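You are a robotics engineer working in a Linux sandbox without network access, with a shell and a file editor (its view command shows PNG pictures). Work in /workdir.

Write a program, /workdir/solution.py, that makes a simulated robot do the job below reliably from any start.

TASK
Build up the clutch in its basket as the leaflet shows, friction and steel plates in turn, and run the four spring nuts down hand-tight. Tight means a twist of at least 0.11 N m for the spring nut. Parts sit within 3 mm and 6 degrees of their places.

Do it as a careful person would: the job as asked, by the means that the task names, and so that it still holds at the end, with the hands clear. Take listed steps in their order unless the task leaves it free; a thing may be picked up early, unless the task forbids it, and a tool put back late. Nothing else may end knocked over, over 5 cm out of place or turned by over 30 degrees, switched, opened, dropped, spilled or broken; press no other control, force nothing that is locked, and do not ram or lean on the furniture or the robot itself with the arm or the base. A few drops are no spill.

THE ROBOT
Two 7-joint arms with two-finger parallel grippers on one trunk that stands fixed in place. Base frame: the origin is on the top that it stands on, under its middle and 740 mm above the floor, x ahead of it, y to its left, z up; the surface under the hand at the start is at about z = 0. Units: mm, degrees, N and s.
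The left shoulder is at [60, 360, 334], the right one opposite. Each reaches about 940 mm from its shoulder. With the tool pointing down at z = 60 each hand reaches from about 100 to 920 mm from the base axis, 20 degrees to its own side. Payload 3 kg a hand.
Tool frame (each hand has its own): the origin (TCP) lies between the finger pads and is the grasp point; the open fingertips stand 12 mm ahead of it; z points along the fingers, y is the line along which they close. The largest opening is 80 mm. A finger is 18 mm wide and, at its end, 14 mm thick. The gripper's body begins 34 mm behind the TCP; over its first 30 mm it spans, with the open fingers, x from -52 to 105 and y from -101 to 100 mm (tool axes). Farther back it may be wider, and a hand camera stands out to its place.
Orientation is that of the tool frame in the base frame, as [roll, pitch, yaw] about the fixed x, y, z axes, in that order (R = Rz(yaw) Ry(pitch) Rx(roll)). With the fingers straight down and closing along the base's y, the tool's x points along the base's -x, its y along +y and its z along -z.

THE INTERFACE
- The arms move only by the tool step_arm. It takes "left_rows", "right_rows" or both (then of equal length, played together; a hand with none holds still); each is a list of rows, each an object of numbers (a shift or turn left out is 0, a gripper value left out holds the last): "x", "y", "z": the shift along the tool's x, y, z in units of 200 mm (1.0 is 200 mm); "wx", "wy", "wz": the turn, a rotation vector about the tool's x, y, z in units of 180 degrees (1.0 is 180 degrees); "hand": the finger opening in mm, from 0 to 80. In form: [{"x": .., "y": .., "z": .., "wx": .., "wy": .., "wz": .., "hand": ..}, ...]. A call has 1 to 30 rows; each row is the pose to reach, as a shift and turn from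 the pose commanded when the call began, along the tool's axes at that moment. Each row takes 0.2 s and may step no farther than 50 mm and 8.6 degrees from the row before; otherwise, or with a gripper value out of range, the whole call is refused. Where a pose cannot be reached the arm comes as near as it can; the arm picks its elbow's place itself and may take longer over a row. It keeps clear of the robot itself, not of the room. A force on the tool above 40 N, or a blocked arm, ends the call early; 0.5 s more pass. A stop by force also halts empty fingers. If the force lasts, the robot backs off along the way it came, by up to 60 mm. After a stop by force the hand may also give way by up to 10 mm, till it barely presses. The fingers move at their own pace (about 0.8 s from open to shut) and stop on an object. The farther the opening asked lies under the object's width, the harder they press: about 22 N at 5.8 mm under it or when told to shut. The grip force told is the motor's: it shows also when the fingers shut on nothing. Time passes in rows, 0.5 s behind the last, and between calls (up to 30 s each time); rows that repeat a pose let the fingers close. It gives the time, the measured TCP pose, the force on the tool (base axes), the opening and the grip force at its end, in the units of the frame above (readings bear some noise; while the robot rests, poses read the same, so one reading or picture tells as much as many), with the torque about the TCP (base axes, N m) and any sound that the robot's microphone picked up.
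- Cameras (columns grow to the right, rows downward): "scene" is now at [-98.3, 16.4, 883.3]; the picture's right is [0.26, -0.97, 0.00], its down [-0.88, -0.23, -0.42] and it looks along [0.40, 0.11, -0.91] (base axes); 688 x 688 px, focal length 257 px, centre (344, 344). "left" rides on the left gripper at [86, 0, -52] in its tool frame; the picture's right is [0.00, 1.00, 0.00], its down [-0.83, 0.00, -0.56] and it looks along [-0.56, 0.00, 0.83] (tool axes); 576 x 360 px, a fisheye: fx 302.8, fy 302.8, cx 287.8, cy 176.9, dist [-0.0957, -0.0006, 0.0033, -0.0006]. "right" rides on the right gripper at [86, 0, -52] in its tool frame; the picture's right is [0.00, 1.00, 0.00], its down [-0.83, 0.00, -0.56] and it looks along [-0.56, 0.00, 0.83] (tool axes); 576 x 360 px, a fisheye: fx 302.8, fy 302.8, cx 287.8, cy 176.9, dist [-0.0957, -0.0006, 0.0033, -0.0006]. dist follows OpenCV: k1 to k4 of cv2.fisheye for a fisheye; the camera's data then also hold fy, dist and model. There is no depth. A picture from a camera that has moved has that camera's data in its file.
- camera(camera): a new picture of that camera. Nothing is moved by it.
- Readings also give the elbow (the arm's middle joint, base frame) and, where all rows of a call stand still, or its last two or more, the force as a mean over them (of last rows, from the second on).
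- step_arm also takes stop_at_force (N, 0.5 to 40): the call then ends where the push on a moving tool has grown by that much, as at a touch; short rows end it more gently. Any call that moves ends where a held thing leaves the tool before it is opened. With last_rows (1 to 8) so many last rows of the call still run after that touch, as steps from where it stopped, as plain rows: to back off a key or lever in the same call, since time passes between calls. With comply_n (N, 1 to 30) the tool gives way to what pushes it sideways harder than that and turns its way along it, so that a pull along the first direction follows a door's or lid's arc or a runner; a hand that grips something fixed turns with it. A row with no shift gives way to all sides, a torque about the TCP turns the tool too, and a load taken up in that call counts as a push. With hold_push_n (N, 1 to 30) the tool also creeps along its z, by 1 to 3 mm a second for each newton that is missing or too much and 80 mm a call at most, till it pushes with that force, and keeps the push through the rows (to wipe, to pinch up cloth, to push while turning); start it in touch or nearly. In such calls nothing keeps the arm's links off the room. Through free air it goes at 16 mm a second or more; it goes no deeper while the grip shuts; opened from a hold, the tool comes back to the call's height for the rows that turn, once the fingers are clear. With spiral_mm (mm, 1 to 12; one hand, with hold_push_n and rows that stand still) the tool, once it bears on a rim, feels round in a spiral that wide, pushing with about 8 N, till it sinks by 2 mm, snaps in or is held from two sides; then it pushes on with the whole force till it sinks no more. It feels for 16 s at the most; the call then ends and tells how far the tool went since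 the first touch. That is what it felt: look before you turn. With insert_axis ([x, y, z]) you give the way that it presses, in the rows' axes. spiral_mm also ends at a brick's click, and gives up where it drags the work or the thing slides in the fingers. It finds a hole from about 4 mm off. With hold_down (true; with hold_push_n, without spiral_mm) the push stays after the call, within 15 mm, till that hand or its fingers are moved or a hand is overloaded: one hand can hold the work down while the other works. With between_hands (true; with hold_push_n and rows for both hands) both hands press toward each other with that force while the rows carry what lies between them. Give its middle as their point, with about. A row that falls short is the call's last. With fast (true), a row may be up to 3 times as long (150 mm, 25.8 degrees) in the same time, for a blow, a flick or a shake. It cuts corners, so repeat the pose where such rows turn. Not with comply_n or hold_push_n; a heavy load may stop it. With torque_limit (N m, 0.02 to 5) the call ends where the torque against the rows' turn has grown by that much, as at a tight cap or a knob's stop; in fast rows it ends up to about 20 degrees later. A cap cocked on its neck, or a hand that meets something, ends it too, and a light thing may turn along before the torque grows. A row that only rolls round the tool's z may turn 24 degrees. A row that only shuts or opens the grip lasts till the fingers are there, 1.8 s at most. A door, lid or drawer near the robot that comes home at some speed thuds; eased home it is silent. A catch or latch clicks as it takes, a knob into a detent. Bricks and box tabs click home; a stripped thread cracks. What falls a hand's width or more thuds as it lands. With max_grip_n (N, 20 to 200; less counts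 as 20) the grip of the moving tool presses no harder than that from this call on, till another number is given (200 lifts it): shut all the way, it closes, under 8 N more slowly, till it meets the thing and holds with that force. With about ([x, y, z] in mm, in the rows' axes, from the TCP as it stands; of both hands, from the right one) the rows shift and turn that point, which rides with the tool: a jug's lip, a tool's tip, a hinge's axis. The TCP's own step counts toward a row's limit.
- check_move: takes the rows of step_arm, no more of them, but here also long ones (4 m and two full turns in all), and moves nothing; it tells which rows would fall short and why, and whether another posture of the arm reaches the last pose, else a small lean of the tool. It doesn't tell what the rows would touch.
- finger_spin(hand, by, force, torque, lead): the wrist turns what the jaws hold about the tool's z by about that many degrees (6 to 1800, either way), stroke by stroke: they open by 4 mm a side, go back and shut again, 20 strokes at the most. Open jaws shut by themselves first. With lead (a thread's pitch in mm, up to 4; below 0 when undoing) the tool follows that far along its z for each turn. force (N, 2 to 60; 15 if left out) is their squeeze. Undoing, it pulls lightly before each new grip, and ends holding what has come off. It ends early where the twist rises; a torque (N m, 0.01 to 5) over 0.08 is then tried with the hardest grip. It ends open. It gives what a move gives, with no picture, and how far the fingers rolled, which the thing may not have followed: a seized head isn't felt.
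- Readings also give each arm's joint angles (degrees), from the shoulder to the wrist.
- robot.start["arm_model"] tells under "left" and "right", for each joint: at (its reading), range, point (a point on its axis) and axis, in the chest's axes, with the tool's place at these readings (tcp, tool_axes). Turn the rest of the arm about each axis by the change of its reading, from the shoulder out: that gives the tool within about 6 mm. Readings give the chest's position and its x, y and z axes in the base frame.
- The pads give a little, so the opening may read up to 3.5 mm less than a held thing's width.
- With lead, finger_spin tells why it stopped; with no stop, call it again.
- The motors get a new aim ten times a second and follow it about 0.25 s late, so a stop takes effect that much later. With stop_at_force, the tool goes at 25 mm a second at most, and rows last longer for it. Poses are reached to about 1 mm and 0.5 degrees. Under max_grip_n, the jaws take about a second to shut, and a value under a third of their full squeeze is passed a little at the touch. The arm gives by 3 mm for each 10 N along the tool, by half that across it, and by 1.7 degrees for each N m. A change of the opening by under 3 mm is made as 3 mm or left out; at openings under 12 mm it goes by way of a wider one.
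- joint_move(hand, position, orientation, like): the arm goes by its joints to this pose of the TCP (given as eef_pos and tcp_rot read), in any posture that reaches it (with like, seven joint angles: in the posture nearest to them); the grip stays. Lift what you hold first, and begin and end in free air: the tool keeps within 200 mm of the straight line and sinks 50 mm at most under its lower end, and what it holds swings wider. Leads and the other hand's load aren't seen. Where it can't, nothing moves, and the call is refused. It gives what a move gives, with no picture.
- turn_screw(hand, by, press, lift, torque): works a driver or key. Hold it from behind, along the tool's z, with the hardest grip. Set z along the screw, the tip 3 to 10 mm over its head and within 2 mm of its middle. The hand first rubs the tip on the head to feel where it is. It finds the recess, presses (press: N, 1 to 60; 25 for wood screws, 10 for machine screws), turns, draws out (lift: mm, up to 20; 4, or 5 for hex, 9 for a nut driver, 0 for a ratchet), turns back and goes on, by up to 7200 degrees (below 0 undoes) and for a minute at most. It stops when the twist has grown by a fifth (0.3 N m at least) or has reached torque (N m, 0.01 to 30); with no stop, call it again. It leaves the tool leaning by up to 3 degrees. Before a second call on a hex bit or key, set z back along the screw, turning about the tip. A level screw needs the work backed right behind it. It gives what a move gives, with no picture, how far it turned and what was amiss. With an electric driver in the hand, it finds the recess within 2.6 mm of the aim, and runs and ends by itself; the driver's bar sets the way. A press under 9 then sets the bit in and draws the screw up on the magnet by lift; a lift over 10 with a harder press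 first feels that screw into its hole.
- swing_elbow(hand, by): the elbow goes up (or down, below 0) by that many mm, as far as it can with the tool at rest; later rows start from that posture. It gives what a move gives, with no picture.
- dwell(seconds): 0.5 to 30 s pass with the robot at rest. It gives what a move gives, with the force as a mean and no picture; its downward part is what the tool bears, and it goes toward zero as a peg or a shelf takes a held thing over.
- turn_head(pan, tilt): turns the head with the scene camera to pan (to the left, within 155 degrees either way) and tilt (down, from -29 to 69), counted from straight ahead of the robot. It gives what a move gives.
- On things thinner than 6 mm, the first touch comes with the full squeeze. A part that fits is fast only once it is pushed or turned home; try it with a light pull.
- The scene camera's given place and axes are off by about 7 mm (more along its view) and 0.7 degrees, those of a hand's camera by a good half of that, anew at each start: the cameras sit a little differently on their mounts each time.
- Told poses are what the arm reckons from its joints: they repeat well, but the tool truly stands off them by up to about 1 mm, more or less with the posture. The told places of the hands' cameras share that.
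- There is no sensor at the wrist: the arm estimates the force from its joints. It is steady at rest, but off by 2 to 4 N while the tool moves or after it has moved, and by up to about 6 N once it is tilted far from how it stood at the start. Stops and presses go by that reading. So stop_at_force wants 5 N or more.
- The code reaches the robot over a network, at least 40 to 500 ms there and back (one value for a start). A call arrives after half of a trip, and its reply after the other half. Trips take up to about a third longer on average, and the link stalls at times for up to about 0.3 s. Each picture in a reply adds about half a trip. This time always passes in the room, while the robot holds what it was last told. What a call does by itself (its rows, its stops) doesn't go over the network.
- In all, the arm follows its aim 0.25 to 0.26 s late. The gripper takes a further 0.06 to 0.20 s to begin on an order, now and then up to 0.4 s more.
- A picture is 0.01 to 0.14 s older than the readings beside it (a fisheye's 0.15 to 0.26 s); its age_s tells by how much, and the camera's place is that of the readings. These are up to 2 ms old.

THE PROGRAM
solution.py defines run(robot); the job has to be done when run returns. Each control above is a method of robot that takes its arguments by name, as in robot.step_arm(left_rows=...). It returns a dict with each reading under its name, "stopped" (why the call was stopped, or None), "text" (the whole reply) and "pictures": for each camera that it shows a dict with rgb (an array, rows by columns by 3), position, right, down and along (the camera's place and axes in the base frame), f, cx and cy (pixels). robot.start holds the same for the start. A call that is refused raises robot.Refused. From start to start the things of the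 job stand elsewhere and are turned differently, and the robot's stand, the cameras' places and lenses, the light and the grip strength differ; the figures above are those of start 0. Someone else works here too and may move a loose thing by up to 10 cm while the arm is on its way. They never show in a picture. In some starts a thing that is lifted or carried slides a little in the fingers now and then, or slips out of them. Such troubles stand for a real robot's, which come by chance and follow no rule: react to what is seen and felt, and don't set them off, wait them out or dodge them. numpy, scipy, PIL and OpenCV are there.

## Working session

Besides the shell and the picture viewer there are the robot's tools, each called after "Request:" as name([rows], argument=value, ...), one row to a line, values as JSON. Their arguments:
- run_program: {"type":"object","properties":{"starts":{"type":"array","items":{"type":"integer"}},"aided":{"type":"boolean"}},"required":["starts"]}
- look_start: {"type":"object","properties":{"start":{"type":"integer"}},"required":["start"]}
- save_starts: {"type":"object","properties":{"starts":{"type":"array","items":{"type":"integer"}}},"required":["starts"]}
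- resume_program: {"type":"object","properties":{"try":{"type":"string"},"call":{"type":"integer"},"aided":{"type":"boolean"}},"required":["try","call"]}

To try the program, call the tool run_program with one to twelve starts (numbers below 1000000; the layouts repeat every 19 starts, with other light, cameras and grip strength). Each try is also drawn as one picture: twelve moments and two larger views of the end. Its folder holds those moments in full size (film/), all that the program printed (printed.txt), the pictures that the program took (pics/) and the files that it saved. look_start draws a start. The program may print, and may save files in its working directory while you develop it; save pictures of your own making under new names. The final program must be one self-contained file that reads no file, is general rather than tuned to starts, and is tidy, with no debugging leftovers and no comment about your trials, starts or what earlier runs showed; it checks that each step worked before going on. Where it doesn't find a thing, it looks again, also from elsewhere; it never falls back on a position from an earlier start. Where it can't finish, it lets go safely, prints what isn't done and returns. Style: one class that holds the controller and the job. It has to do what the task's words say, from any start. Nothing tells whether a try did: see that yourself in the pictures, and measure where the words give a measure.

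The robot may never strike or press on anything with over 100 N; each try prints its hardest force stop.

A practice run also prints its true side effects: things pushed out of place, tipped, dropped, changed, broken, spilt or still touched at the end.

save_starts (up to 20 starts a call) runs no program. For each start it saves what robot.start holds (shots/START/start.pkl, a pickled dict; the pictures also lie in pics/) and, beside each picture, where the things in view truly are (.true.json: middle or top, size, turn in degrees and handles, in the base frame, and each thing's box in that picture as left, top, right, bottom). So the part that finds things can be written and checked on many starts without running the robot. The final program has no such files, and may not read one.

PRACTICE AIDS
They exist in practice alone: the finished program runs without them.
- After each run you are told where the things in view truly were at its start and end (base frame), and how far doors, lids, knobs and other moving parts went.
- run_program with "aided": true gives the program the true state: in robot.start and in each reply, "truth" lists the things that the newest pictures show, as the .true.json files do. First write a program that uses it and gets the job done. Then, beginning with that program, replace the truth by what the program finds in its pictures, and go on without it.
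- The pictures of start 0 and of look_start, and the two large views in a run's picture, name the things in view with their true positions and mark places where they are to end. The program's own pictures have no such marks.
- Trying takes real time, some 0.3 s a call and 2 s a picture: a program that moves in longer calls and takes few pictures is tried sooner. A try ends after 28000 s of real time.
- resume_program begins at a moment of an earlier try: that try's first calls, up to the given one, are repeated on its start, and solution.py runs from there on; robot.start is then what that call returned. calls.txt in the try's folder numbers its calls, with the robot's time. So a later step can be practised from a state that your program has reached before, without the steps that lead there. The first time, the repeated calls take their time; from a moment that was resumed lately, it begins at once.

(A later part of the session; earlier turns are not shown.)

Request:
run_program(starts=[108,109,110,111,112,115,116,117,118,119], aided=true)

```text
start 108: the program ran to its end; ended at 75 s after 35 calls; force stops 0; side effects: none; picture: runs/046_start108/film.png
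truly, at the start (base frame, mm): thrust washer middle [340.0, 5.0, 18.0], turned -90.0 degrees; clutch hub middle [282.0, 295.0, 39.0], turned -90.0 degrees; friction plate middle [460.0, 450.0, 18.0], turned -90.0 degrees; steel plate middle [460.0, -30.0, 17.0], turned -90.0 degrees; friction plate middle [460.0, 290.0, 18.0], turned -90.0 degrees; steel plate middle [460.0, -190.0, 17.0], turned -90.0 degrees; friction plate middle [460.0, 130.0, 18.0], turned -90.0 degrees; pressure plate middle [226.0, 439.0, 17.0], turned -26.0 degrees; lifter plate middle [260.0, -5.0, 14.0], turned -90.0 degrees; clutch spring middle [302.0, -105.0, 21.0], turned 54.0 degrees; clutch spring middle [238.0, -263.0, 21.0], turned -142.0 degrees; clutch spring middle [141.0, -275.0, 12.0], turned -77.0 degrees; clutch spring middle [231.0, -106.0, 21.0], turned 119.0 degrees; release bearing middle [348.0, -68.0, 14.0], turned -91.0 degrees; push pin middle [351.0, -174.0, 18.0], turned 52.0 degrees; spring nut middle [310.0, -310.0, 8.0], turned 92.0 degrees
truly, at the end (base frame, mm): thrust washer middle [340.0, 5.0, 18.0], turned -90.0 degrees; clutch hub middle [282.0, 295.0, 39.0], turned -90.0 degrees; friction plate middle [460.0, 450.0, 18.0], turned -90.0 degrees; steel plate middle [460.0, -30.0, 17.0], turned -90.0 degrees; friction plate middle [460.0, 290.0, 18.0], turned -90.0 degrees; steel plate middle [460.0, -190.0, 17.0], turned -90.0 degrees; friction plate middle [460.0, 130.0, 18.0], turned -90.0 degrees; pressure plate middle [226.0, 439.0, 17.0], turned -26.0 degrees; lifter plate middle [260.0, -5.0, 14.0], turned -90.0 degrees; clutch spring middle [302.0, -105.0, 21.0], turned 54.0 degrees; clutch spring middle [238.0, -263.0, 21.0], turned -142.0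 degrees; clutch spring middle [141.0, -275.0, 12.0], turned -77.0 degrees; clutch spring middle [231.0, -106.0, 21.0], turned 119.0 degrees; release bearing middle [348.0, -68.0, 14.0], turned -91.0 degrees; push pin middle [351.0, -174.0, 18.0], turned 52.0 degrees; spring nut middle [60.0, -188.0, 8.0], turned 122.0 degrees
Traceback (most recent call last):
  File "/workdir/devrun.py", line 88, in run
    try: (hook or Dev.run)(j)
         ~~~~~~~~~~~~~~~~~^^^
  File "/workdir/probe10.py", line 9, in hook
    f=min((-4,4),key=lambda f:j.grasp(th,H,plan.yaw,plan.pitch,f,0).held[2,3]); plan.offset=(f,0)
  File "/workdir/probe10.py", line 9, in <lambda>
    f=min((-4,4),key=lambda f:j.grasp(th,H,plan.yaw,plan.pitch,f,0).held[2,3]); plan.offset=(f,0)
                                           ^^^^^^^^
AttributeError: 'NoneType' object has no attribute 'yaw'

fitted 0 calls 35 t 75 cpu 12 mem 264

start 109: the program ran to its end; ended at 78 s after 35 calls; force stops 0; side effects: none; picture: runs/046_start109/film.png
truly, at the start (base frame, mm): thrust washer middle [340.0, 5.0, 18.0], turned -90.0 degrees; clutch hub middle [225.0, 314.0, 39.0], turned 108.0 degrees; friction plate middle [460.0, 450.0, 18.0], turned -90.0 degrees; steel plate middle [460.0, -30.0, 17.0], turned -90.0 degrees; friction plate middle [460.0, 290.0, 18.0], turned -90.0 degrees; steel plate middle [460.0, -190.0, 17.0], turned -90.0 degrees; friction plate middle [460.0, 130.0, 18.0], turned -90.0 degrees; pressure plate middle [286.0, 525.0, 17.0], turned -34.0 degrees; lifter plate middle [260.0, -5.0, 14.0], turned -90.0 degrees; clutch spring middle [110.0, -107.0, 12.0], turned 161.0 degrees; clutch spring middle [164.0, -121.0, 12.0], turned -46.0 degrees; clutch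 spring middle [255.0, -280.0, 21.0], turned -106.0 degrees; clutch spring middle [162.0, -169.0, 12.0], turned -135.0 degrees; release bearing middle [323.0, -88.0, 14.0], turned 164.0 degrees; push pin middle [334.0, -205.0, 18.0], turned 95.0 degrees; spring nut middle [250.0, -173.0, 17.0], turned 126.0 degrees
truly, at the end (base frame, mm): thrust washer middle [340.0, 5.0, 18.0], turned -90.0 degrees; clutch hub middle [225.0, 314.0, 39.0], turned 108.0 degrees; friction plate middle [460.0, 450.0, 18.0], turned -90.0 degrees; steel plate middle [460.0, -30.0, 17.0], turned -90.0 degrees; friction plate middle [460.0, 290.0, 18.0], turned -90.0 degrees; steel plate middle [460.0, -190.0, 17.0], turned -90.0 degrees; friction plate middle [460.0, 130.0, 18.0], turned -90.0 degrees; pressure plate middle [286.0, 525.0, 17.0], turned -34.0 degrees; lifter plate middle [260.0, -5.0, 14.0], turned -90.0 degrees; clutch spring middle [110.0, -107.0, 12.0], turned 161.0 degrees; clutch spring middle [164.0, -121.0, 12.0], turned -46.0 degrees; clutch spring middle [255.0, -280.0, 21.0], turned -106.0 degrees; clutch spring middle [162.0, -169.0, 12.0], turned -135.0 degrees; release bearing middle [323.0, -88.0, 14.0], turned 164.0 degrees; push pin middle [334.0, -205.0, 18.0], turned 95.0 degrees; spring nut middle [250.0, -173.0, 17.0], turned 126.0 degrees
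Traceback (most recent call last):
  File "/workdir/devrun.py", line 88, in run
    try: (hook or Dev.run)(j)
         ~~~~~~~~~~~~~~~~~^^^
  File "/workdir/probe10.py", line 9, in hook
    f=min((-4,4),key=lambda f:j.grasp(th,H,plan.yaw,plan.pitch,f,0).held[2,3]); plan.offset=(f,0)
  File "/workdir/probe10.py", line 9, in <lambda>
    f=min((-4,4),key=lambda f:j.grasp(th,H,plan.yaw,plan.pitch,f,0).held[2,3]); plan.offset=(f,0)
                                           ^^^^^^^^
AttributeError: 'NoneType' object has no attribute 'yaw'

fitted 0 calls 35 t 77 cpu 13 mem 267

start 110: the program ran to its end; ended at 84 s after 35 calls; force stops 0; side effects: none; picture: runs/046_start110/film.png
truly, at the start (base frame, mm): thrust washer middle [340.0, 5.0, 18.0], turned -90.0 degrees; clutch hub middle [282.0, 295.0, 39.0], turned -90.0 degrees; friction plate middle [460.0, 450.0, 18.0], turned -90.0 degrees; steel plate middle [460.0, -30.0, 17.0], turned -90.0 degrees; friction plate middle [460.0, 290.0, 18.0], turned -90.0 degrees; steel plate middle [460.0, -190.0, 17.0], turned -90.0 degrees; friction plate middle [460.0, 130.0, 18.0], turned -90.0 degrees; pressure plate middle [279.0, 496.0, 17.0], turned 72.0 degrees; lifter plate middle [260.0, -5.0, 14.0], turned -90.0 degrees; clutch spring middle [278.0, -211.0, 21.0], turned -175.0 degrees; clutch spring middle [269.0, -272.0, 21.0], turned 79.0 degrees; clutch spring middle [93.0, -166.0, 12.0], turned 145.0 degrees; clutch spring middle [228.0, -286.0, 21.0], turned -22.0 degrees; release bearing middle [355.0, -105.0, 14.0], turned -90.0 degrees; push pin middle [335.0, -210.0, 18.0], turned -32.0 degrees; spring nut middle [54.0, -236.0, 8.0], turned -89.0 degrees
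truly, at the end (base frame, mm): thrust washer middle [340.0, 5.0, 18.0], turned -90.0 degrees; clutch hub middle [282.0, 295.0, 39.0], turned -90.0 degrees; friction plate middle [460.0, 450.0, 18.0], turned -90.0 degrees; steel plate middle [460.0, -30.0, 17.0], turned -90.0 degrees; friction plate middle [460.0, 290.0, 18.0], turned -90.0 degrees; steel plate middle [460.0, -190.0, 17.0], turned -90.0 degrees; friction plate middle [460.0, 130.0, 18.0], turned -90.0 degrees; pressure plate middle [279.0, 496.0, 17.0], turned 72.0 degrees; lifter plate middle [260.0, -5.0, 14.0], turned -90.0 degrees; clutch spring middle [278.0, -211.0, 21.0], turned -175.0 degrees; clutch spring middle [269.0, -272.0, 21.0], turned 79.0 degrees; clutch spring middle [93.0, -166.0, 12.0], turned 145.0 degrees; clutch spring middle [228.0, -286.0, 21.0], turned -22.0 degrees; release bearing middle [355.0, -105.0, 14.0], turned -90.0 degrees; push pin middle [335.0, -210.0, 18.0], turned -32.0 degrees; spring nut middle [54.0, -236.0, 8.0], turned -89.0 degrees
Traceback (most recent call last):
  File "/workdir/devrun.py", line 88, in run
    try: (hook or Dev.run)(j)
         ~~~~~~~~~~~~~~~~~^^^
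  File "/workdir/probe10.py", line 9, in hook
    f=min((-4,4),key=lambda f:j.grasp(th,H,plan.yaw,plan.pitch,f,0).held[2,3]); plan.offset=(f,0)
  File "/workdir/probe10.py", line 9, in <lambda>
    f=min((-4,4),key=lambda f:j.grasp(th,H,plan.yaw,plan.pitch,f,0).held[2,3]); plan.offset=(f,0)
                                           ^^^^^^^^
AttributeError: 'NoneType' object has no attribute 'yaw'

fitted 0 calls 35 t 83 cpu 11 mem 264

start 111: the program ran to its end; ended at 78 s after 35 calls; force stops 0; side effects: none; picture: runs/046_start111/film.png
truly, at the start (base frame, mm): thrust washer middle [340.0, 5.0, 18.0], turned -90.0 degrees; clutch hub middle [275.0, 283.0, 39.0], turned 16.0 degrees; friction plate middle [460.0, 450.0, 18.0], turned -90.0 degrees; steel plate middle [460.0, -30.0, 17.0], turned -90.0 degrees; friction plate middle [460.0, 290.0, 18.0], turned -90.0 degrees; steel plate middle [460.0, -190.0, 17.0], turned -90.0 degrees; friction plate middle [460.0, 130.0, 18.0], turned -90.0 degrees; pressure plate middle [207.0, 433.0, 17.0], turned 100.0 degrees; lifter plate middle [260.0, -5.0, 14.0], turned -90.0 degrees; clutch spring middle [203.0, -149.0, 21.0], turned 98.0 degrees; clutch spring middle [130.0, -223.0, 12.0], turned 32.0 degrees; clutch spring middle [143.0, -269.0, 12.0], turned 144.0 degrees; clutch spring middle [261.0, -226.0, 21.0], turned 71.0 degrees; release bearing middle [339.0, -40.0, 14.0], turned 92.0 degrees; push pin middle [352.0, -114.0, 18.0], turned 163.0 degrees; spring nut middle [283.0, -98.0, 17.0], turned 163.0 degrees
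truly, at the end (base frame, mm): thrust washer middle [340.0, 5.0, 18.0], turned -90.0 degrees; clutch hub middle [275.0, 283.0, 39.0], turned 16.0 degrees; friction plate middle [460.0, 450.0, 18.0], turned -90.0 degrees; steel plate middle [460.0, -30.0, 17.0], turned -90.0 degrees; friction plate middle [460.0, 290.0, 18.0], turned -90.0 degrees; steel plate middle [460.0, -190.0, 17.0], turned -90.0 degrees; friction plate middle [460.0, 130.0, 18.0], turned -90.0 degrees; pressure plate middle [207.0, 433.0, 17.0], turned 100.0 degrees; lifter plate middle [260.0, -5.0, 14.0], turned -90.0 degrees; clutch spring middle [203.0, -149.0, 21.0], turned 98.0 degrees; clutch spring middle [130.0, -223.0, 12.0], turned 32.0 degrees; clutch spring middle [143.0, -269.0, 12.0], turned 144.0 degrees; clutch spring middle [261.0, -226.0, 21.0], turned 71.0 degrees; release bearing middle [339.0, -40.0, 14.0], turned 92.0 degrees; push pin middle [352.0, -114.0, 18.0], turned 163.0 degrees; spring nut middle [283.0, -98.0, 17.0], turned 163.0 degrees
Traceback (most recent call last):
  File "/workdir/devrun.py", line 88, in run
    try: (hook or Dev.run)(j)
         ~~~~~~~~~~~~~~~~~^^^
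  File "/workdir/probe10.py", line 9, in hook
    f=min((-4,4),key=lambda f:j.grasp(th,H,plan.yaw,plan.pitch,f,0).held[2,3]); plan.offset=(f,0)
  File "/workdir/probe10.py", line 9, in <lambda>
    f=min((-4,4),key=lambda f:j.grasp(th,H,plan.yaw,plan.pitch,f,0).held[2,3]); plan.offset=(f,0)
                                           ^^^^^^^^
AttributeError: 'NoneType' object has no attribute 'yaw'

fitted 0 calls 35 t 78 cpu 13 mem 264

start 112: the program ran to its end; ended at 84 s after 35 calls; force stops 0; side effects: none; picture: runs/046_start112/film.png
truly, at the start (base frame, mm): thrust washer middle [340.0, 5.0, 18.0], turned -90.0 degrees; clutch hub middle [282.0, 295.0, 39.0], turned -90.0 degrees; friction plate middle [460.0, 450.0, 18.0], turned -90.0 degrees; steel plate middle [460.0, -30.0, 17.0], turned -90.0 degrees; friction plate middle [460.0, 290.0, 18.0], turned -90.0 degrees; steel plate middle [460.0, -190.0, 17.0], turned -90.0 degrees; friction plate middle [460.0, 130.0, 18.0], turned -90.0 degrees; pressure plate middle [226.0, 464.0, 17.0], turned 10.0 degrees; lifter plate middle [260.0, -5.0, 14.0], turned -90.0 degrees; clutch spring middle [223.0, -209.0, 21.0], turned -59.0 degrees; clutch spring middle [164.0, -222.0, 12.0], turned 166.0 degrees; clutch spring middle [224.0, -311.0, 9.0], turned 0.0 degrees; clutch spring middle [291.0, -312.0, 9.0], turned 1.0 degrees; release bearing middle [373.0, -135.0, 14.0], turned 44.0 degrees; push pin middle [364.0, -229.0, 18.0], turned -79.0 degrees; spring nut middle [237.0, -153.0, 17.0], turned -9.0 degrees
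truly, at the end (base frame, mm): thrust washer middle [340.0, 5.0, 18.0], turned -90.0 degrees; clutch hub middle [282.0, 295.0, 39.0], turned -90.0 degrees; friction plate middle [460.0, 450.0, 18.0], turned -90.0 degrees; steel plate middle [460.0, -30.0, 17.0], turned -90.0 degrees; friction plate middle [460.0, 290.0, 18.0], turned -90.0 degrees; steel plate middle [460.0, -190.0, 17.0], turned -90.0 degrees; friction plate middle [460.0, 130.0, 18.0], turned -90.0 degrees; pressure plate middle [226.0, 464.0, 17.0], turned 10.0 degrees; lifter plate middle [260.0, -5.0, 14.0], turned -90.0 degrees; clutch spring middle [223.0, -209.0, 21.0], turned -59.0 degrees; clutch spring middle [164.0, -222.0, 12.0], turned 166.0 degrees; clutch spring middle [224.0, -311.0, 9.0], turned 0.0 degrees; clutch spring middle [291.0, -312.0, 9.0], turned 1.0 degrees; release bearing middle [373.0, -135.0, 14.0], turned 44.0 degrees; push pin middle [364.0, -229.0, 18.0], turned -79.0 degrees; spring nut middle [237.0, -153.0, 17.0], turned -9.0 degrees
Traceback (most recent call last):
  File "/workdir/devrun.py", line 88, in run
    try: (hook or Dev.run)(j)
         ~~~~~~~~~~~~~~~~~^^^
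  File "/workdir/probe10.py", line 9, in hook
    f=min((-4,4),key=lambda f:j.grasp(th,H,plan.yaw,plan.pitch,f,0).held[2,3]); plan.offset=(f,0)
  File "/workdir/probe10.py", line 9, in <lambda>
    f=min((-4,4),key=lambda f:j.grasp(th,H,plan.yaw,plan.pitch,f,0).held[2,3]); plan.offset=(f,0)
                                           ^^^^^^^^
AttributeError: 'NoneType' object has no attribute 'yaw'

fitted 0 calls 35 t 84 cpu 12 mem 266

start 115: the program ran to its end; ended at 311 s after 131 calls; force stops 0; side effects: none; picture: runs/046_start115/film.png
truly, at the start (base frame, mm): thrust washer middle [340.0, 5.0, 18.0], turned -90.0 degrees; clutch hub middle [243.0, 290.0, 39.0], turned 180.0 degrees; friction plate middle [460.0, 450.0, 18.0], turned -90.0 degrees; steel plate middle [460.0, -30.0, 17.0], turned -90.0 degrees; friction plate middle [460.0, 290.0, 18.0], turned -90.0 degrees; steel plate middle [460.0, -190.0, 17.0], turned -90.0 degrees; friction plate middle [460.0, 130.0, 18.0], turned -90.0 degrees; pressure plate middle [277.0, 512.0, 17.0], turned 95.0 degrees; lifter plate middle [260.0, -5.0, 14.0], turned -90.0 degrees; clutch spring middle [286.0, -305.0, 12.0], turned 36.0 degrees; clutch spring middle [207.0, -145.0, 21.0], turned 162.0 degrees; clutch spring middle [269.0, -207.0, 21.0], turned -47.0 degrees; clutch spring middle [316.0, -125.0, 21.0], turned -178.0 degrees; release bearing middle [355.0, -105.0, 14.0], turned -90.0 degrees; push pin middle [367.0, -164.0, 18.0], turned 18.0 degrees; spring nut middle [276.0, -163.0, 17.0], turned -53.0 degrees
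truly, at the end (base frame, mm): thrust washer middle [282.0, 130.0, 45.0], turned 139.0 degrees; clutch hub middle [282.0, 130.0, 76.0], turned -180.0 degrees; friction plate middle [460.0, 450.0, 18.0], turned -90.0 degrees; steel plate middle [460.0, -30.0, 17.0], turned -90.0 degrees; friction plate middle [460.0, 290.0, 18.0], turned -90.0 degrees; steel plate middle [460.0, -190.0, 17.0], turned -90.0 degrees; friction plate middle [460.0, 130.0, 18.0], turned -90.0 degrees; pressure plate middle [277.0, 512.0, 17.0], turned 95.0 degrees; lifter plate middle [260.0, -5.0, 14.0], turned -90.0 degrees; clutch spring middle [286.0, -305.0, 12.0], turned 36.0 degrees; clutch spring middle [207.0, -145.0, 21.0], turned 162.0 degrees; clutch spring middle [269.0, -207.0, 21.0], turned -47.0 degrees; clutch spring middle [316.0, -125.0, 21.0], turned -178.0 degrees; release bearing middle [355.0, -105.0, 14.0], turned -90.0 degrees; push pin middle [367.0, -164.0, 18.0], turned 18.0 degrees; spring nut middle [276.0, -163.0, 17.0], turned -53.0 degrees
)
         ~~~~~~~~~~~~~~~~~^^^
  File "/workdir/probe10.py", line 20, in hook
    j.stop_after=2; j.resumed=1; probe9.hook(j)
                                 ~~~~~~~~~~~^^^
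  File "/workdir/probe9.py", line 50, in hook
    j.run()
    ~~~~~^^
  File "/workdir/clutch.py", line 1529, in run
    self.build()
    ~~~~~~~~~~^^
  File "/workdir/clutch.py", line 1514, in build
    self.work_on(steps[0])
    ~~~~~~~~~~~~^^^^^^^^^^
  File "/workdir/probe9.py", line 43, in work2
    work(step)
    ~~~~^^^^^^
  File "/workdir/devrun.py", line 53, in work_on
    if len(s.fitted)>s.stop_after: raise KeyError('dev stop')
                                   ^^^^^^^^^^^^^^^^^^^^^^^^^^
KeyError: 'dev stop'

fitted 2 calls 131 t 311 cpu 49 mem 266

start 116: the program ran to its end; ended at 339 s after 142 calls; force stops 0; side effects: none; picture: runs/046_start116/film.png
truly, at the start (base frame, mm): thrust washer middle [340.0, 5.0, 18.0], turned -90.0 degrees; clutch hub middle [309.0, 289.0, 39.0], turned -153.0 degrees; friction plate middle [460.0, 450.0, 18.0], turned -90.0 degrees; steel plate middle [460.0, -30.0, 17.0], turned -90.0 degrees; friction plate middle [460.0, 290.0, 18.0], turned -90.0 degrees; steel plate middle [460.0, -190.0, 17.0], turned -90.0 degrees; friction plate middle [460.0, 130.0, 18.0], turned -90.0 degrees; pressure plate middle [258.0, 446.0, 17.0], turned 85.0 degrees; lifter plate middle [260.0, -5.0, 14.0], turned -90.0 degrees; clutch spring middle [129.0, -99.0, 12.0], turned 153.0 degrees; clutch spring middle [159.0, -178.0, 12.0], turned -117.0 degrees; clutch spring middle [280.0, -260.0, 21.0], turned -47.0 degrees; clutch spring middle [219.0, -99.0, 21.0], turned 120.0 degrees; release bearing middle [355.0, -91.0, 14.0], turned 105.0 degrees; push pin middle [313.0, -64.0, 18.0], turned 63.0 degrees; spring nut middle [227.0, -308.0, 8.0], turned 164.0 degrees
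truly, at the end (base frame, mm): thrust washer middle [317.0, 116.0, 45.0], turned -90.0 degrees; clutch hub middle [309.0, 289.0, 39.0], turned -154.0 degrees; friction plate middle [460.0, 450.0, 18.0], turned -90.0 degrees; steel plate middle [460.0, -30.0, 17.0], turned -90.0 degrees; friction plate middle [460.0, 290.0, 18.0], turned -90.0 degrees; steel plate middle [460.0, -190.0, 17.0], turned -90.0 degrees; friction plate middle [460.0, 130.0, 18.0], turned -90.0 degrees; pressure plate middle [258.0, 446.0, 17.0], turned 85.0 degrees; lifter plate middle [260.0, -5.0, 14.0], turned -90.0 degrees; clutch spring middle [129.0, -99.0, 12.0], turned 153.0 degrees; clutch spring middle [159.0, -178.0, 12.0], turned -117.0 degrees; clutch spring middle [280.0, -260.0, 21.0], turned -47.0 degrees; clutch spring middle [219.0, -99.0, 21.0], turned 120.0 degrees; release bearing middle [355.0, -91.0, 14.0], turned 105.0 degrees; push pin middle [313.0, -64.0, 18.0], turned 63.0 degrees; spring nut middle [46.0, -132.0, 8.0], turned 87.0 degrees
in run
    try: (hook or Dev.run)(j)
         ~~~~~~~~~~~~~~~~~^^^
  File "/workdir/probe10.py", line 20, in hook
    j.stop_after=2; j.resumed=1; probe9.hook(j)
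                                 ~~~~~~~~~~~^^^
  File "/workdir/probe9.py", line 50, in hook
    j.run()
    ~~~~~^^
  File "/workdir/clutch.py", line 1529, in run
    self.build()
    ~~~~~~~~~~^^
  File "/workdir/clutch.py", line 1514, in build
    self.work_on(steps[0])
    ~~~~~~~~~~~~^^^^^^^^^^
  File "/workdir/probe9.py", line 46, in work2
    if step.kind not in('spring','nut','bearing','pin'): raise KeyError('given up')
                                                         ^^^^^^^^^^^^^^^^^^^^^^^^^^
KeyError: 'given up'

fitted 0 calls 142 t 338 cpu 51 mem 269

start 117: the program ran to its end; ended at 499 s after 195 calls; force stops 0; side effects: none; picture: runs/046_start117/film.png
truly, at the start (base frame, mm): thrust washer middle [340.0, 5.0, 18.0], turned -90.0 degrees; clutch hub middle [232.0, 284.0, 39.0], turned 159.0 degrees; friction plate middle [460.0, 450.0, 18.0], turned -90.0 degrees; steel plate middle [460.0, -30.0, 17.0], turned -90.0 degrees; friction plate middle [460.0, 290.0, 18.0], turned -90.0 degrees; steel plate middle [460.0, -190.0, 17.0], turned -90.0 degrees; friction plate middle [460.0, 130.0, 18.0], turned -90.0 degrees; pressure plate middle [238.0, 463.0, 17.0], turned -137.0 degrees; lifter plate middle [260.0, -5.0, 14.0], turned -90.0 degrees; clutch spring middle [226.0, -288.0, 21.0], turned 122.0 degrees; clutch spring middle [173.0, -103.0, 12.0], turned 105.0 degrees; clutch spring middle [90.0, -135.0, 12.0], turned 24.0 degrees; clutch spring middle [215.0, -216.0, 21.0], turned 6.0 degrees; release bearing middle [372.0, -130.0, 14.0], turned 72.0 degrees; push pin middle [327.0, -102.0, 18.0], turned -36.0 degrees; spring nut middle [261.0, -107.0, 17.0], turned 116.0 degrees
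truly, at the end (base frame, mm): thrust washer middle [282.0, 130.0, 45.0], turned -139.0 degrees; clutch hub middle [275.0, 283.0, 42.0], turned -175.0 degrees; friction plate middle [460.0, 450.0, 18.0], turned -90.0 degrees; steel plate middle [460.0, -30.0, 17.0], turned -90.0 degrees; friction plate middle [460.0, 290.0, 18.0], turned -90.0 degrees; steel plate middle [460.0, -190.0, 17.0], turned -90.0 degrees; friction plate middle [460.0, 130.0, 18.0], turned -90.0 degrees; pressure plate middle [238.0, 463.0, 17.0], turned -137.0 degrees; lifter plate middle [260.0, -5.0, 14.0], turned -90.0 degrees; clutch spring middle [226.0, -288.0, 21.0], turned 122.0 degrees; clutch spring middle [173.0, -103.0, 12.0], turned 105.0 degrees; clutch spring middle [90.0, -135.0, 12.0], turned 24.0 degrees; clutch spring middle [215.0, -216.0, 21.0], turned 6.0 degrees; release bearing middle [372.0, -130.0, 14.0], turned 72.0 degrees; push pin middle [327.0, -102.0, 18.0], turned -36.0 degrees; spring nut middle [261.0, -107.0, 17.0], turned 116.0 degrees
in run
    try: (hook or Dev.run)(j)
         ~~~~~~~~~~~~~~~~~^^^
  File "/workdir/probe10.py", line 20, in hook
    j.stop_after=2; j.resumed=1; probe9.hook(j)
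                                 ~~~~~~~~~~~^^^
  File "/workdir/probe9.py", line 50, in hook
    j.run()
    ~~~~~^^
  File "/workdir/clutch.py", line 1529, in run
    self.build()
    ~~~~~~~~~~^^
  File "/workdir/clutch.py", line 1514, in build
    self.work_on(steps[0])
    ~~~~~~~~~~~~^^^^^^^^^^
  File "/workdir/probe9.py", line 46, in work2
    if step.kind not in('spring','nut','bearing','pin'): raise KeyError('given up')
                                                         ^^^^^^^^^^^^^^^^^^^^^^^^^^
KeyError: 'given up'

fitted 1 calls 195 t 499 cpu 144 mem 266

start 118: the program ran to its end; ended at 399 s after 156 calls; force stops 0; side effects: none; picture: runs/046_start118/film.png
truly, at the start (base frame, mm): thrust washer middle [340.0, 5.0, 18.0], turned -90.0 degrees; clutch hub middle [272.0, 333.0, 39.0], turned 88.0 degrees; friction plate middle [460.0, 450.0, 18.0], turned -90.0 degrees; steel plate middle [460.0, -30.0, 17.0], turned -90.0 degrees; friction plate middle [460.0, 290.0, 18.0], turned -90.0 degrees; steel plate middle [460.0, -190.0, 17.0], turned -90.0 degrees; friction plate middle [460.0, 130.0, 18.0], turned -90.0 degrees; pressure plate middle [323.0, 498.0, 17.0], turned 92.0 degrees; lifter plate middle [260.0, -5.0, 14.0], turned -90.0 degrees; clutch spring middle [279.0, -191.0, 21.0], turned 172.0 degrees; clutch spring middle [201.0, -92.0, 21.0], turned 58.0 degrees; clutch spring middle [181.0, -243.0, 9.0], turned -90.0 degrees; clutch spring middle [318.0, -308.0, 12.0], turned -13.0 degrees; release bearing middle [355.0, -105.0, 14.0], turned -90.0 degrees; push pin middle [466.0, -110.0, 18.0], turned -131.0 degrees; clutch leaflet middle [654.0, 146.0, 133.0], turned -91.0 degrees
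truly, at the end (base frame, mm): thrust washer middle [282.0, 130.0, 45.0], turned -127.0 degrees; clutch hub middle [282.0, 131.0, 76.0], turned 90.0 degrees; friction plate middle [460.0, 450.0, 18.0], turned -90.0 degrees; steel plate middle [460.0, -30.0, 17.0], turned -90.0 degrees; friction plate middle [460.0, 290.0, 18.0], turned -90.0 degrees; steel plate middle [460.0, -190.0, 17.0], turned -90.0 degrees; friction plate middle [460.0, 130.0, 18.0], turned -90.0 degrees; pressure plate middle [323.0, 498.0, 17.0], turned 92.0 degrees; lifter plate middle [260.0, -5.0, 14.0], turned -90.0 degrees; clutch spring middle [279.0, -191.0, 21.0], turned 172.0 degrees; clutch spring middle [201.0, -92.0, 21.0], turned 58.0 degrees; clutch spring middle [181.0, -243.0, 9.0], turned -90.0 degrees; clutch spring middle [318.0, -308.0, 12.0], turned -13.0 degrees; release bearing middle [355.0, -105.0, 14.0], turned -90.0 degrees; spring nut middle [80.0, -241.0, 8.0], turned -16.0 degrees; spring nut middle [106.0, -83.0, 8.0], turned 121.0 degrees
)
         ~~~~~~~~~~~~~~~~~^^^
  File "/workdir/probe10.py", line 20, in hook
    j.stop_after=2; j.resumed=1; probe9.hook(j)
                                 ~~~~~~~~~~~^^^
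  File "/workdir/probe9.py", line 50, in hook
    j.run()
    ~~~~~^^
  File "/workdir/clutch.py", line 1529, in run
    self.build()
    ~~~~~~~~~~^^
  File "/workdir/clutch.py", line 1514, in build
    self.work_on(steps[0])
    ~~~~~~~~~~~~^^^^^^^^^^
  File "/workdir/probe9.py", line 43, in work2
    work(step)
    ~~~~^^^^^^
  File "/workdir/devrun.py", line 53, in work_on
    if len(s.fitted)>s.stop_after: raise KeyError('dev stop')
                                   ^^^^^^^^^^^^^^^^^^^^^^^^^^
KeyError: 'dev stop'

fitted 2 calls 156 t 398 cpu 50 mem 266

start 119: the program ran to its end; ended at 295 s after 132 calls; force stops 0; side effects: none; picture: runs/046_start119/film.png
truly, at the start (base frame, mm): thrust washer middle [340.0, 5.0, 18.0], turned -90.0 degrees; clutch hub middle [308.0, 290.0, 39.0], turned -109.0 degrees; friction plate middle [460.0, 450.0, 18.0], turned -90.0 degrees; steel plate middle [460.0, -30.0, 17.0], turned -90.0 degrees; friction plate middle [460.0, 290.0, 18.0], turned -90.0 degrees; steel plate middle [460.0, -190.0, 17.0], turned -90.0 degrees; friction plate middle [460.0, 130.0, 18.0], turned -90.0 degrees; pressure plate middle [248.0, 525.0, 17.0], turned 47.0 degrees; lifter plate middle [260.0, -5.0, 14.0], turned -90.0 degrees; clutch spring middle [312.0, -281.0, 21.0], turned 104.0 degrees; clutch spring middle [257.0, -123.0, 21.0], turned -48.0 degrees; clutch spring middle [259.0, -254.0, 21.0], turned -161.0 degrees; clutch spring middle [152.0, -254.0, 12.0], turned -134.0 degrees; release bearing middle [350.0, -46.0, 14.0], turned -6.0 degrees; push pin middle [338.0, -235.0, 18.0], turned 29.0 degrees; spring nut middle [117.0, -148.0, 8.0], turned -32.0 degrees
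truly, at the end (base frame, mm): clutch hub middle [282.0, 130.0, 76.0], turned -180.0 degrees; friction plate middle [460.0, 450.0, 18.0], turned -90.0 degrees; steel plate middle [460.0, -30.0, 17.0], turned -90.0 degrees; friction plate middle [460.0, 290.0, 18.0], turned -90.0 degrees; steel plate middle [460.0, -190.0, 17.0], turned -90.0 degrees; friction plate middle [460.0, 130.0, 18.0], turned -90.0 degrees; pressure plate middle [248.0, 525.0, 17.0], turned 47.0 degrees; lifter plate middle [260.0, -5.0, 14.0], turned -90.0 degrees; clutch spring middle [312.0, -281.0, 21.0], turned 104.0 degrees; clutch spring middle [257.0, -123.0, 21.0], turned -48.0 degrees; clutch spring middle [259.0, -254.0, 21.0], turned -161.0 degrees; clutch spring middle [152.0, -254.0, 12.0], turned -134.0 degrees; release bearing middle [350.0, -46.0, 14.0], turned -6.0 degrees; push pin middle [338.0, -235.0, 18.0], turned 28.0 degrees; spring nut middle [117.0, -148.0, 8.0], turned -32.0 degrees; spring nut middle [276.0, -318.0, 8.0], turned 170.0 degrees
)
         ~~~~~~~~~~~~~~~~~^^^
  File "/workdir/probe10.py", line 20, in hook
    j.stop_after=2; j.resumed=1; probe9.hook(j)
                                 ~~~~~~~~~~~^^^
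  File "/workdir/probe9.py", line 50, in hook
    j.run()
    ~~~~~^^
  File "/workdir/clutch.py", line 1529, in run
    self.build()
    ~~~~~~~~~~^^
  File "/workdir/clutch.py", line 1514, in build
    self.work_on(steps[0])
    ~~~~~~~~~~~~^^^^^^^^^^
  File "/workdir/probe9.py", line 43, in work2
    work(step)
    ~~~~^^^^^^
  File "/workdir/devrun.py", line 53, in work_on
    if len(s.fitted)>s.stop_after: raise KeyError('dev stop')
                                   ^^^^^^^^^^^^^^^^^^^^^^^^^^
KeyError: 'dev stop'

fitted 2 calls 132 t 295 cpu 50 mem 264
```

```bash
cd /workdir; ls; ls runs | tail -30; cat solution.py | head -20; cat probe10.py; wc -l src/*.py
```

```text
__pycache__
all_truth.txt
ba.py
cam.py
clutch.py
core.py
dev.py
dev2.py
devrun.py
dv.py
dw.py
e1.py
ed.py
kin.py
lg.sh
meas.py
mk.sh
mk0.sh
mkdev.sh
mon.txt
mont.py
mounts.pkl
o1.txt
o2.txt
parts0.py
pics
probe1.py
probe10.py
probe2.py
probe3.py
probe4.py
probe5.py
probe6.py
probe7.py
probe8.py
probe9.py
q0.py
q1.py
q2.py
q3.py
q4.py
q5.py
q6.py
q7.py
q8.py
q9.py
refit.pkl
refit.py
runs
s1.py
shots
small.pkl
solution.py
src
src_025
src_027
src_038
src_041
src_044
src_045
start0
t1.py
t10.py
t2.py
t3.py
t4.py
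t5.py
t6.py
t7.py
t8.py
t9.py
u1.py
u2.py
u3.py
u4.py
u5.py
u6.py
u7.py
u8.py
v
vis.py
vw.py
w1.py
w2.py
w3.py
w4.py
w5.py
w6.py
w7.py
x0.npy
x1.py
x2.py
x3.py
x4.py
x5.py
x6.py
xl.npy
xr.npy
y1.py
y2.py
y3.py
y4.py
y5.py
y6.py
y7.py
z1.py
z2.py
z3.py
z4.py
z5.py
z6.py
z7.py
z8.py
z9.py
042_start82
042_start84
042_start86
042_start87
042_start88
042_start89
043_start6
044_start6
045_start100
045_start101
045_start102
045_start103
045_start104
045_start105
045_start106
045_start107
045_start96
045_start97
045_start98
045_start99
046_start108
046_start109
046_start110
046_start111
046_start112
046_start115
046_start116
046_start117
046_start118
046_start119
import sys; sys.path.insert(0,'/workdir')
import devrun, probe10
def run(robot): devrun.run(robot,hook=probe10.hook)
from devrun import *
import clutch, probe9
S=probe9.S; K=S%12; rng=probe9.rng
def hook(j):
    j.survey(); st=STEPS[12]
    if K<7:
        th=j.search('lifter')[0]; th.pose=th.pose@pose(ry=180); th.pose[2,3]=13.6
        plan=j.plan([th]); H=j.maps(th)
        f=min((-4,4),key=lambda f:j.grasp(th,H,plan.yaw,plan.pitch,f,0).held[2,3]); plan.offset=(f,0)
        j.notice=lambda *a:None; j.measure_hold=lambda far,near,part,seen:inverse(j.told(near.hand))@seen
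        ok=j.pick(plan); del j.notice,j.measure_hold; j.fallen.add('lifter')
        if ok: j.set_down(plan.hand,plan.goal); j.put_back()
        for go in range(4):
            th=j.search('lifter')[0]; log('FLIPPED',go,short(th)); j.truth('lifter',th.pose)
            if not overturned(th): break
            plan=j.plan([th],st)
            if j.pick(plan): j.set_down(plan.hand,plan.goal); j.put_back()
    else:
        probe9.drops.clear(); probe9.drops.update({0:float(rng.uniform(20,60)),1:float(rng.uniform(30,90))})
        j.stop_after=2; j.resumed=1; probe9.hook(j)
   91 src/a_geometry.py
  157 src/b_parts.py
  206 src/c_pictures.py
  139 src/d_room.py
  354 src/e_job.py
  596 src/f_work.py
 1543 total
```

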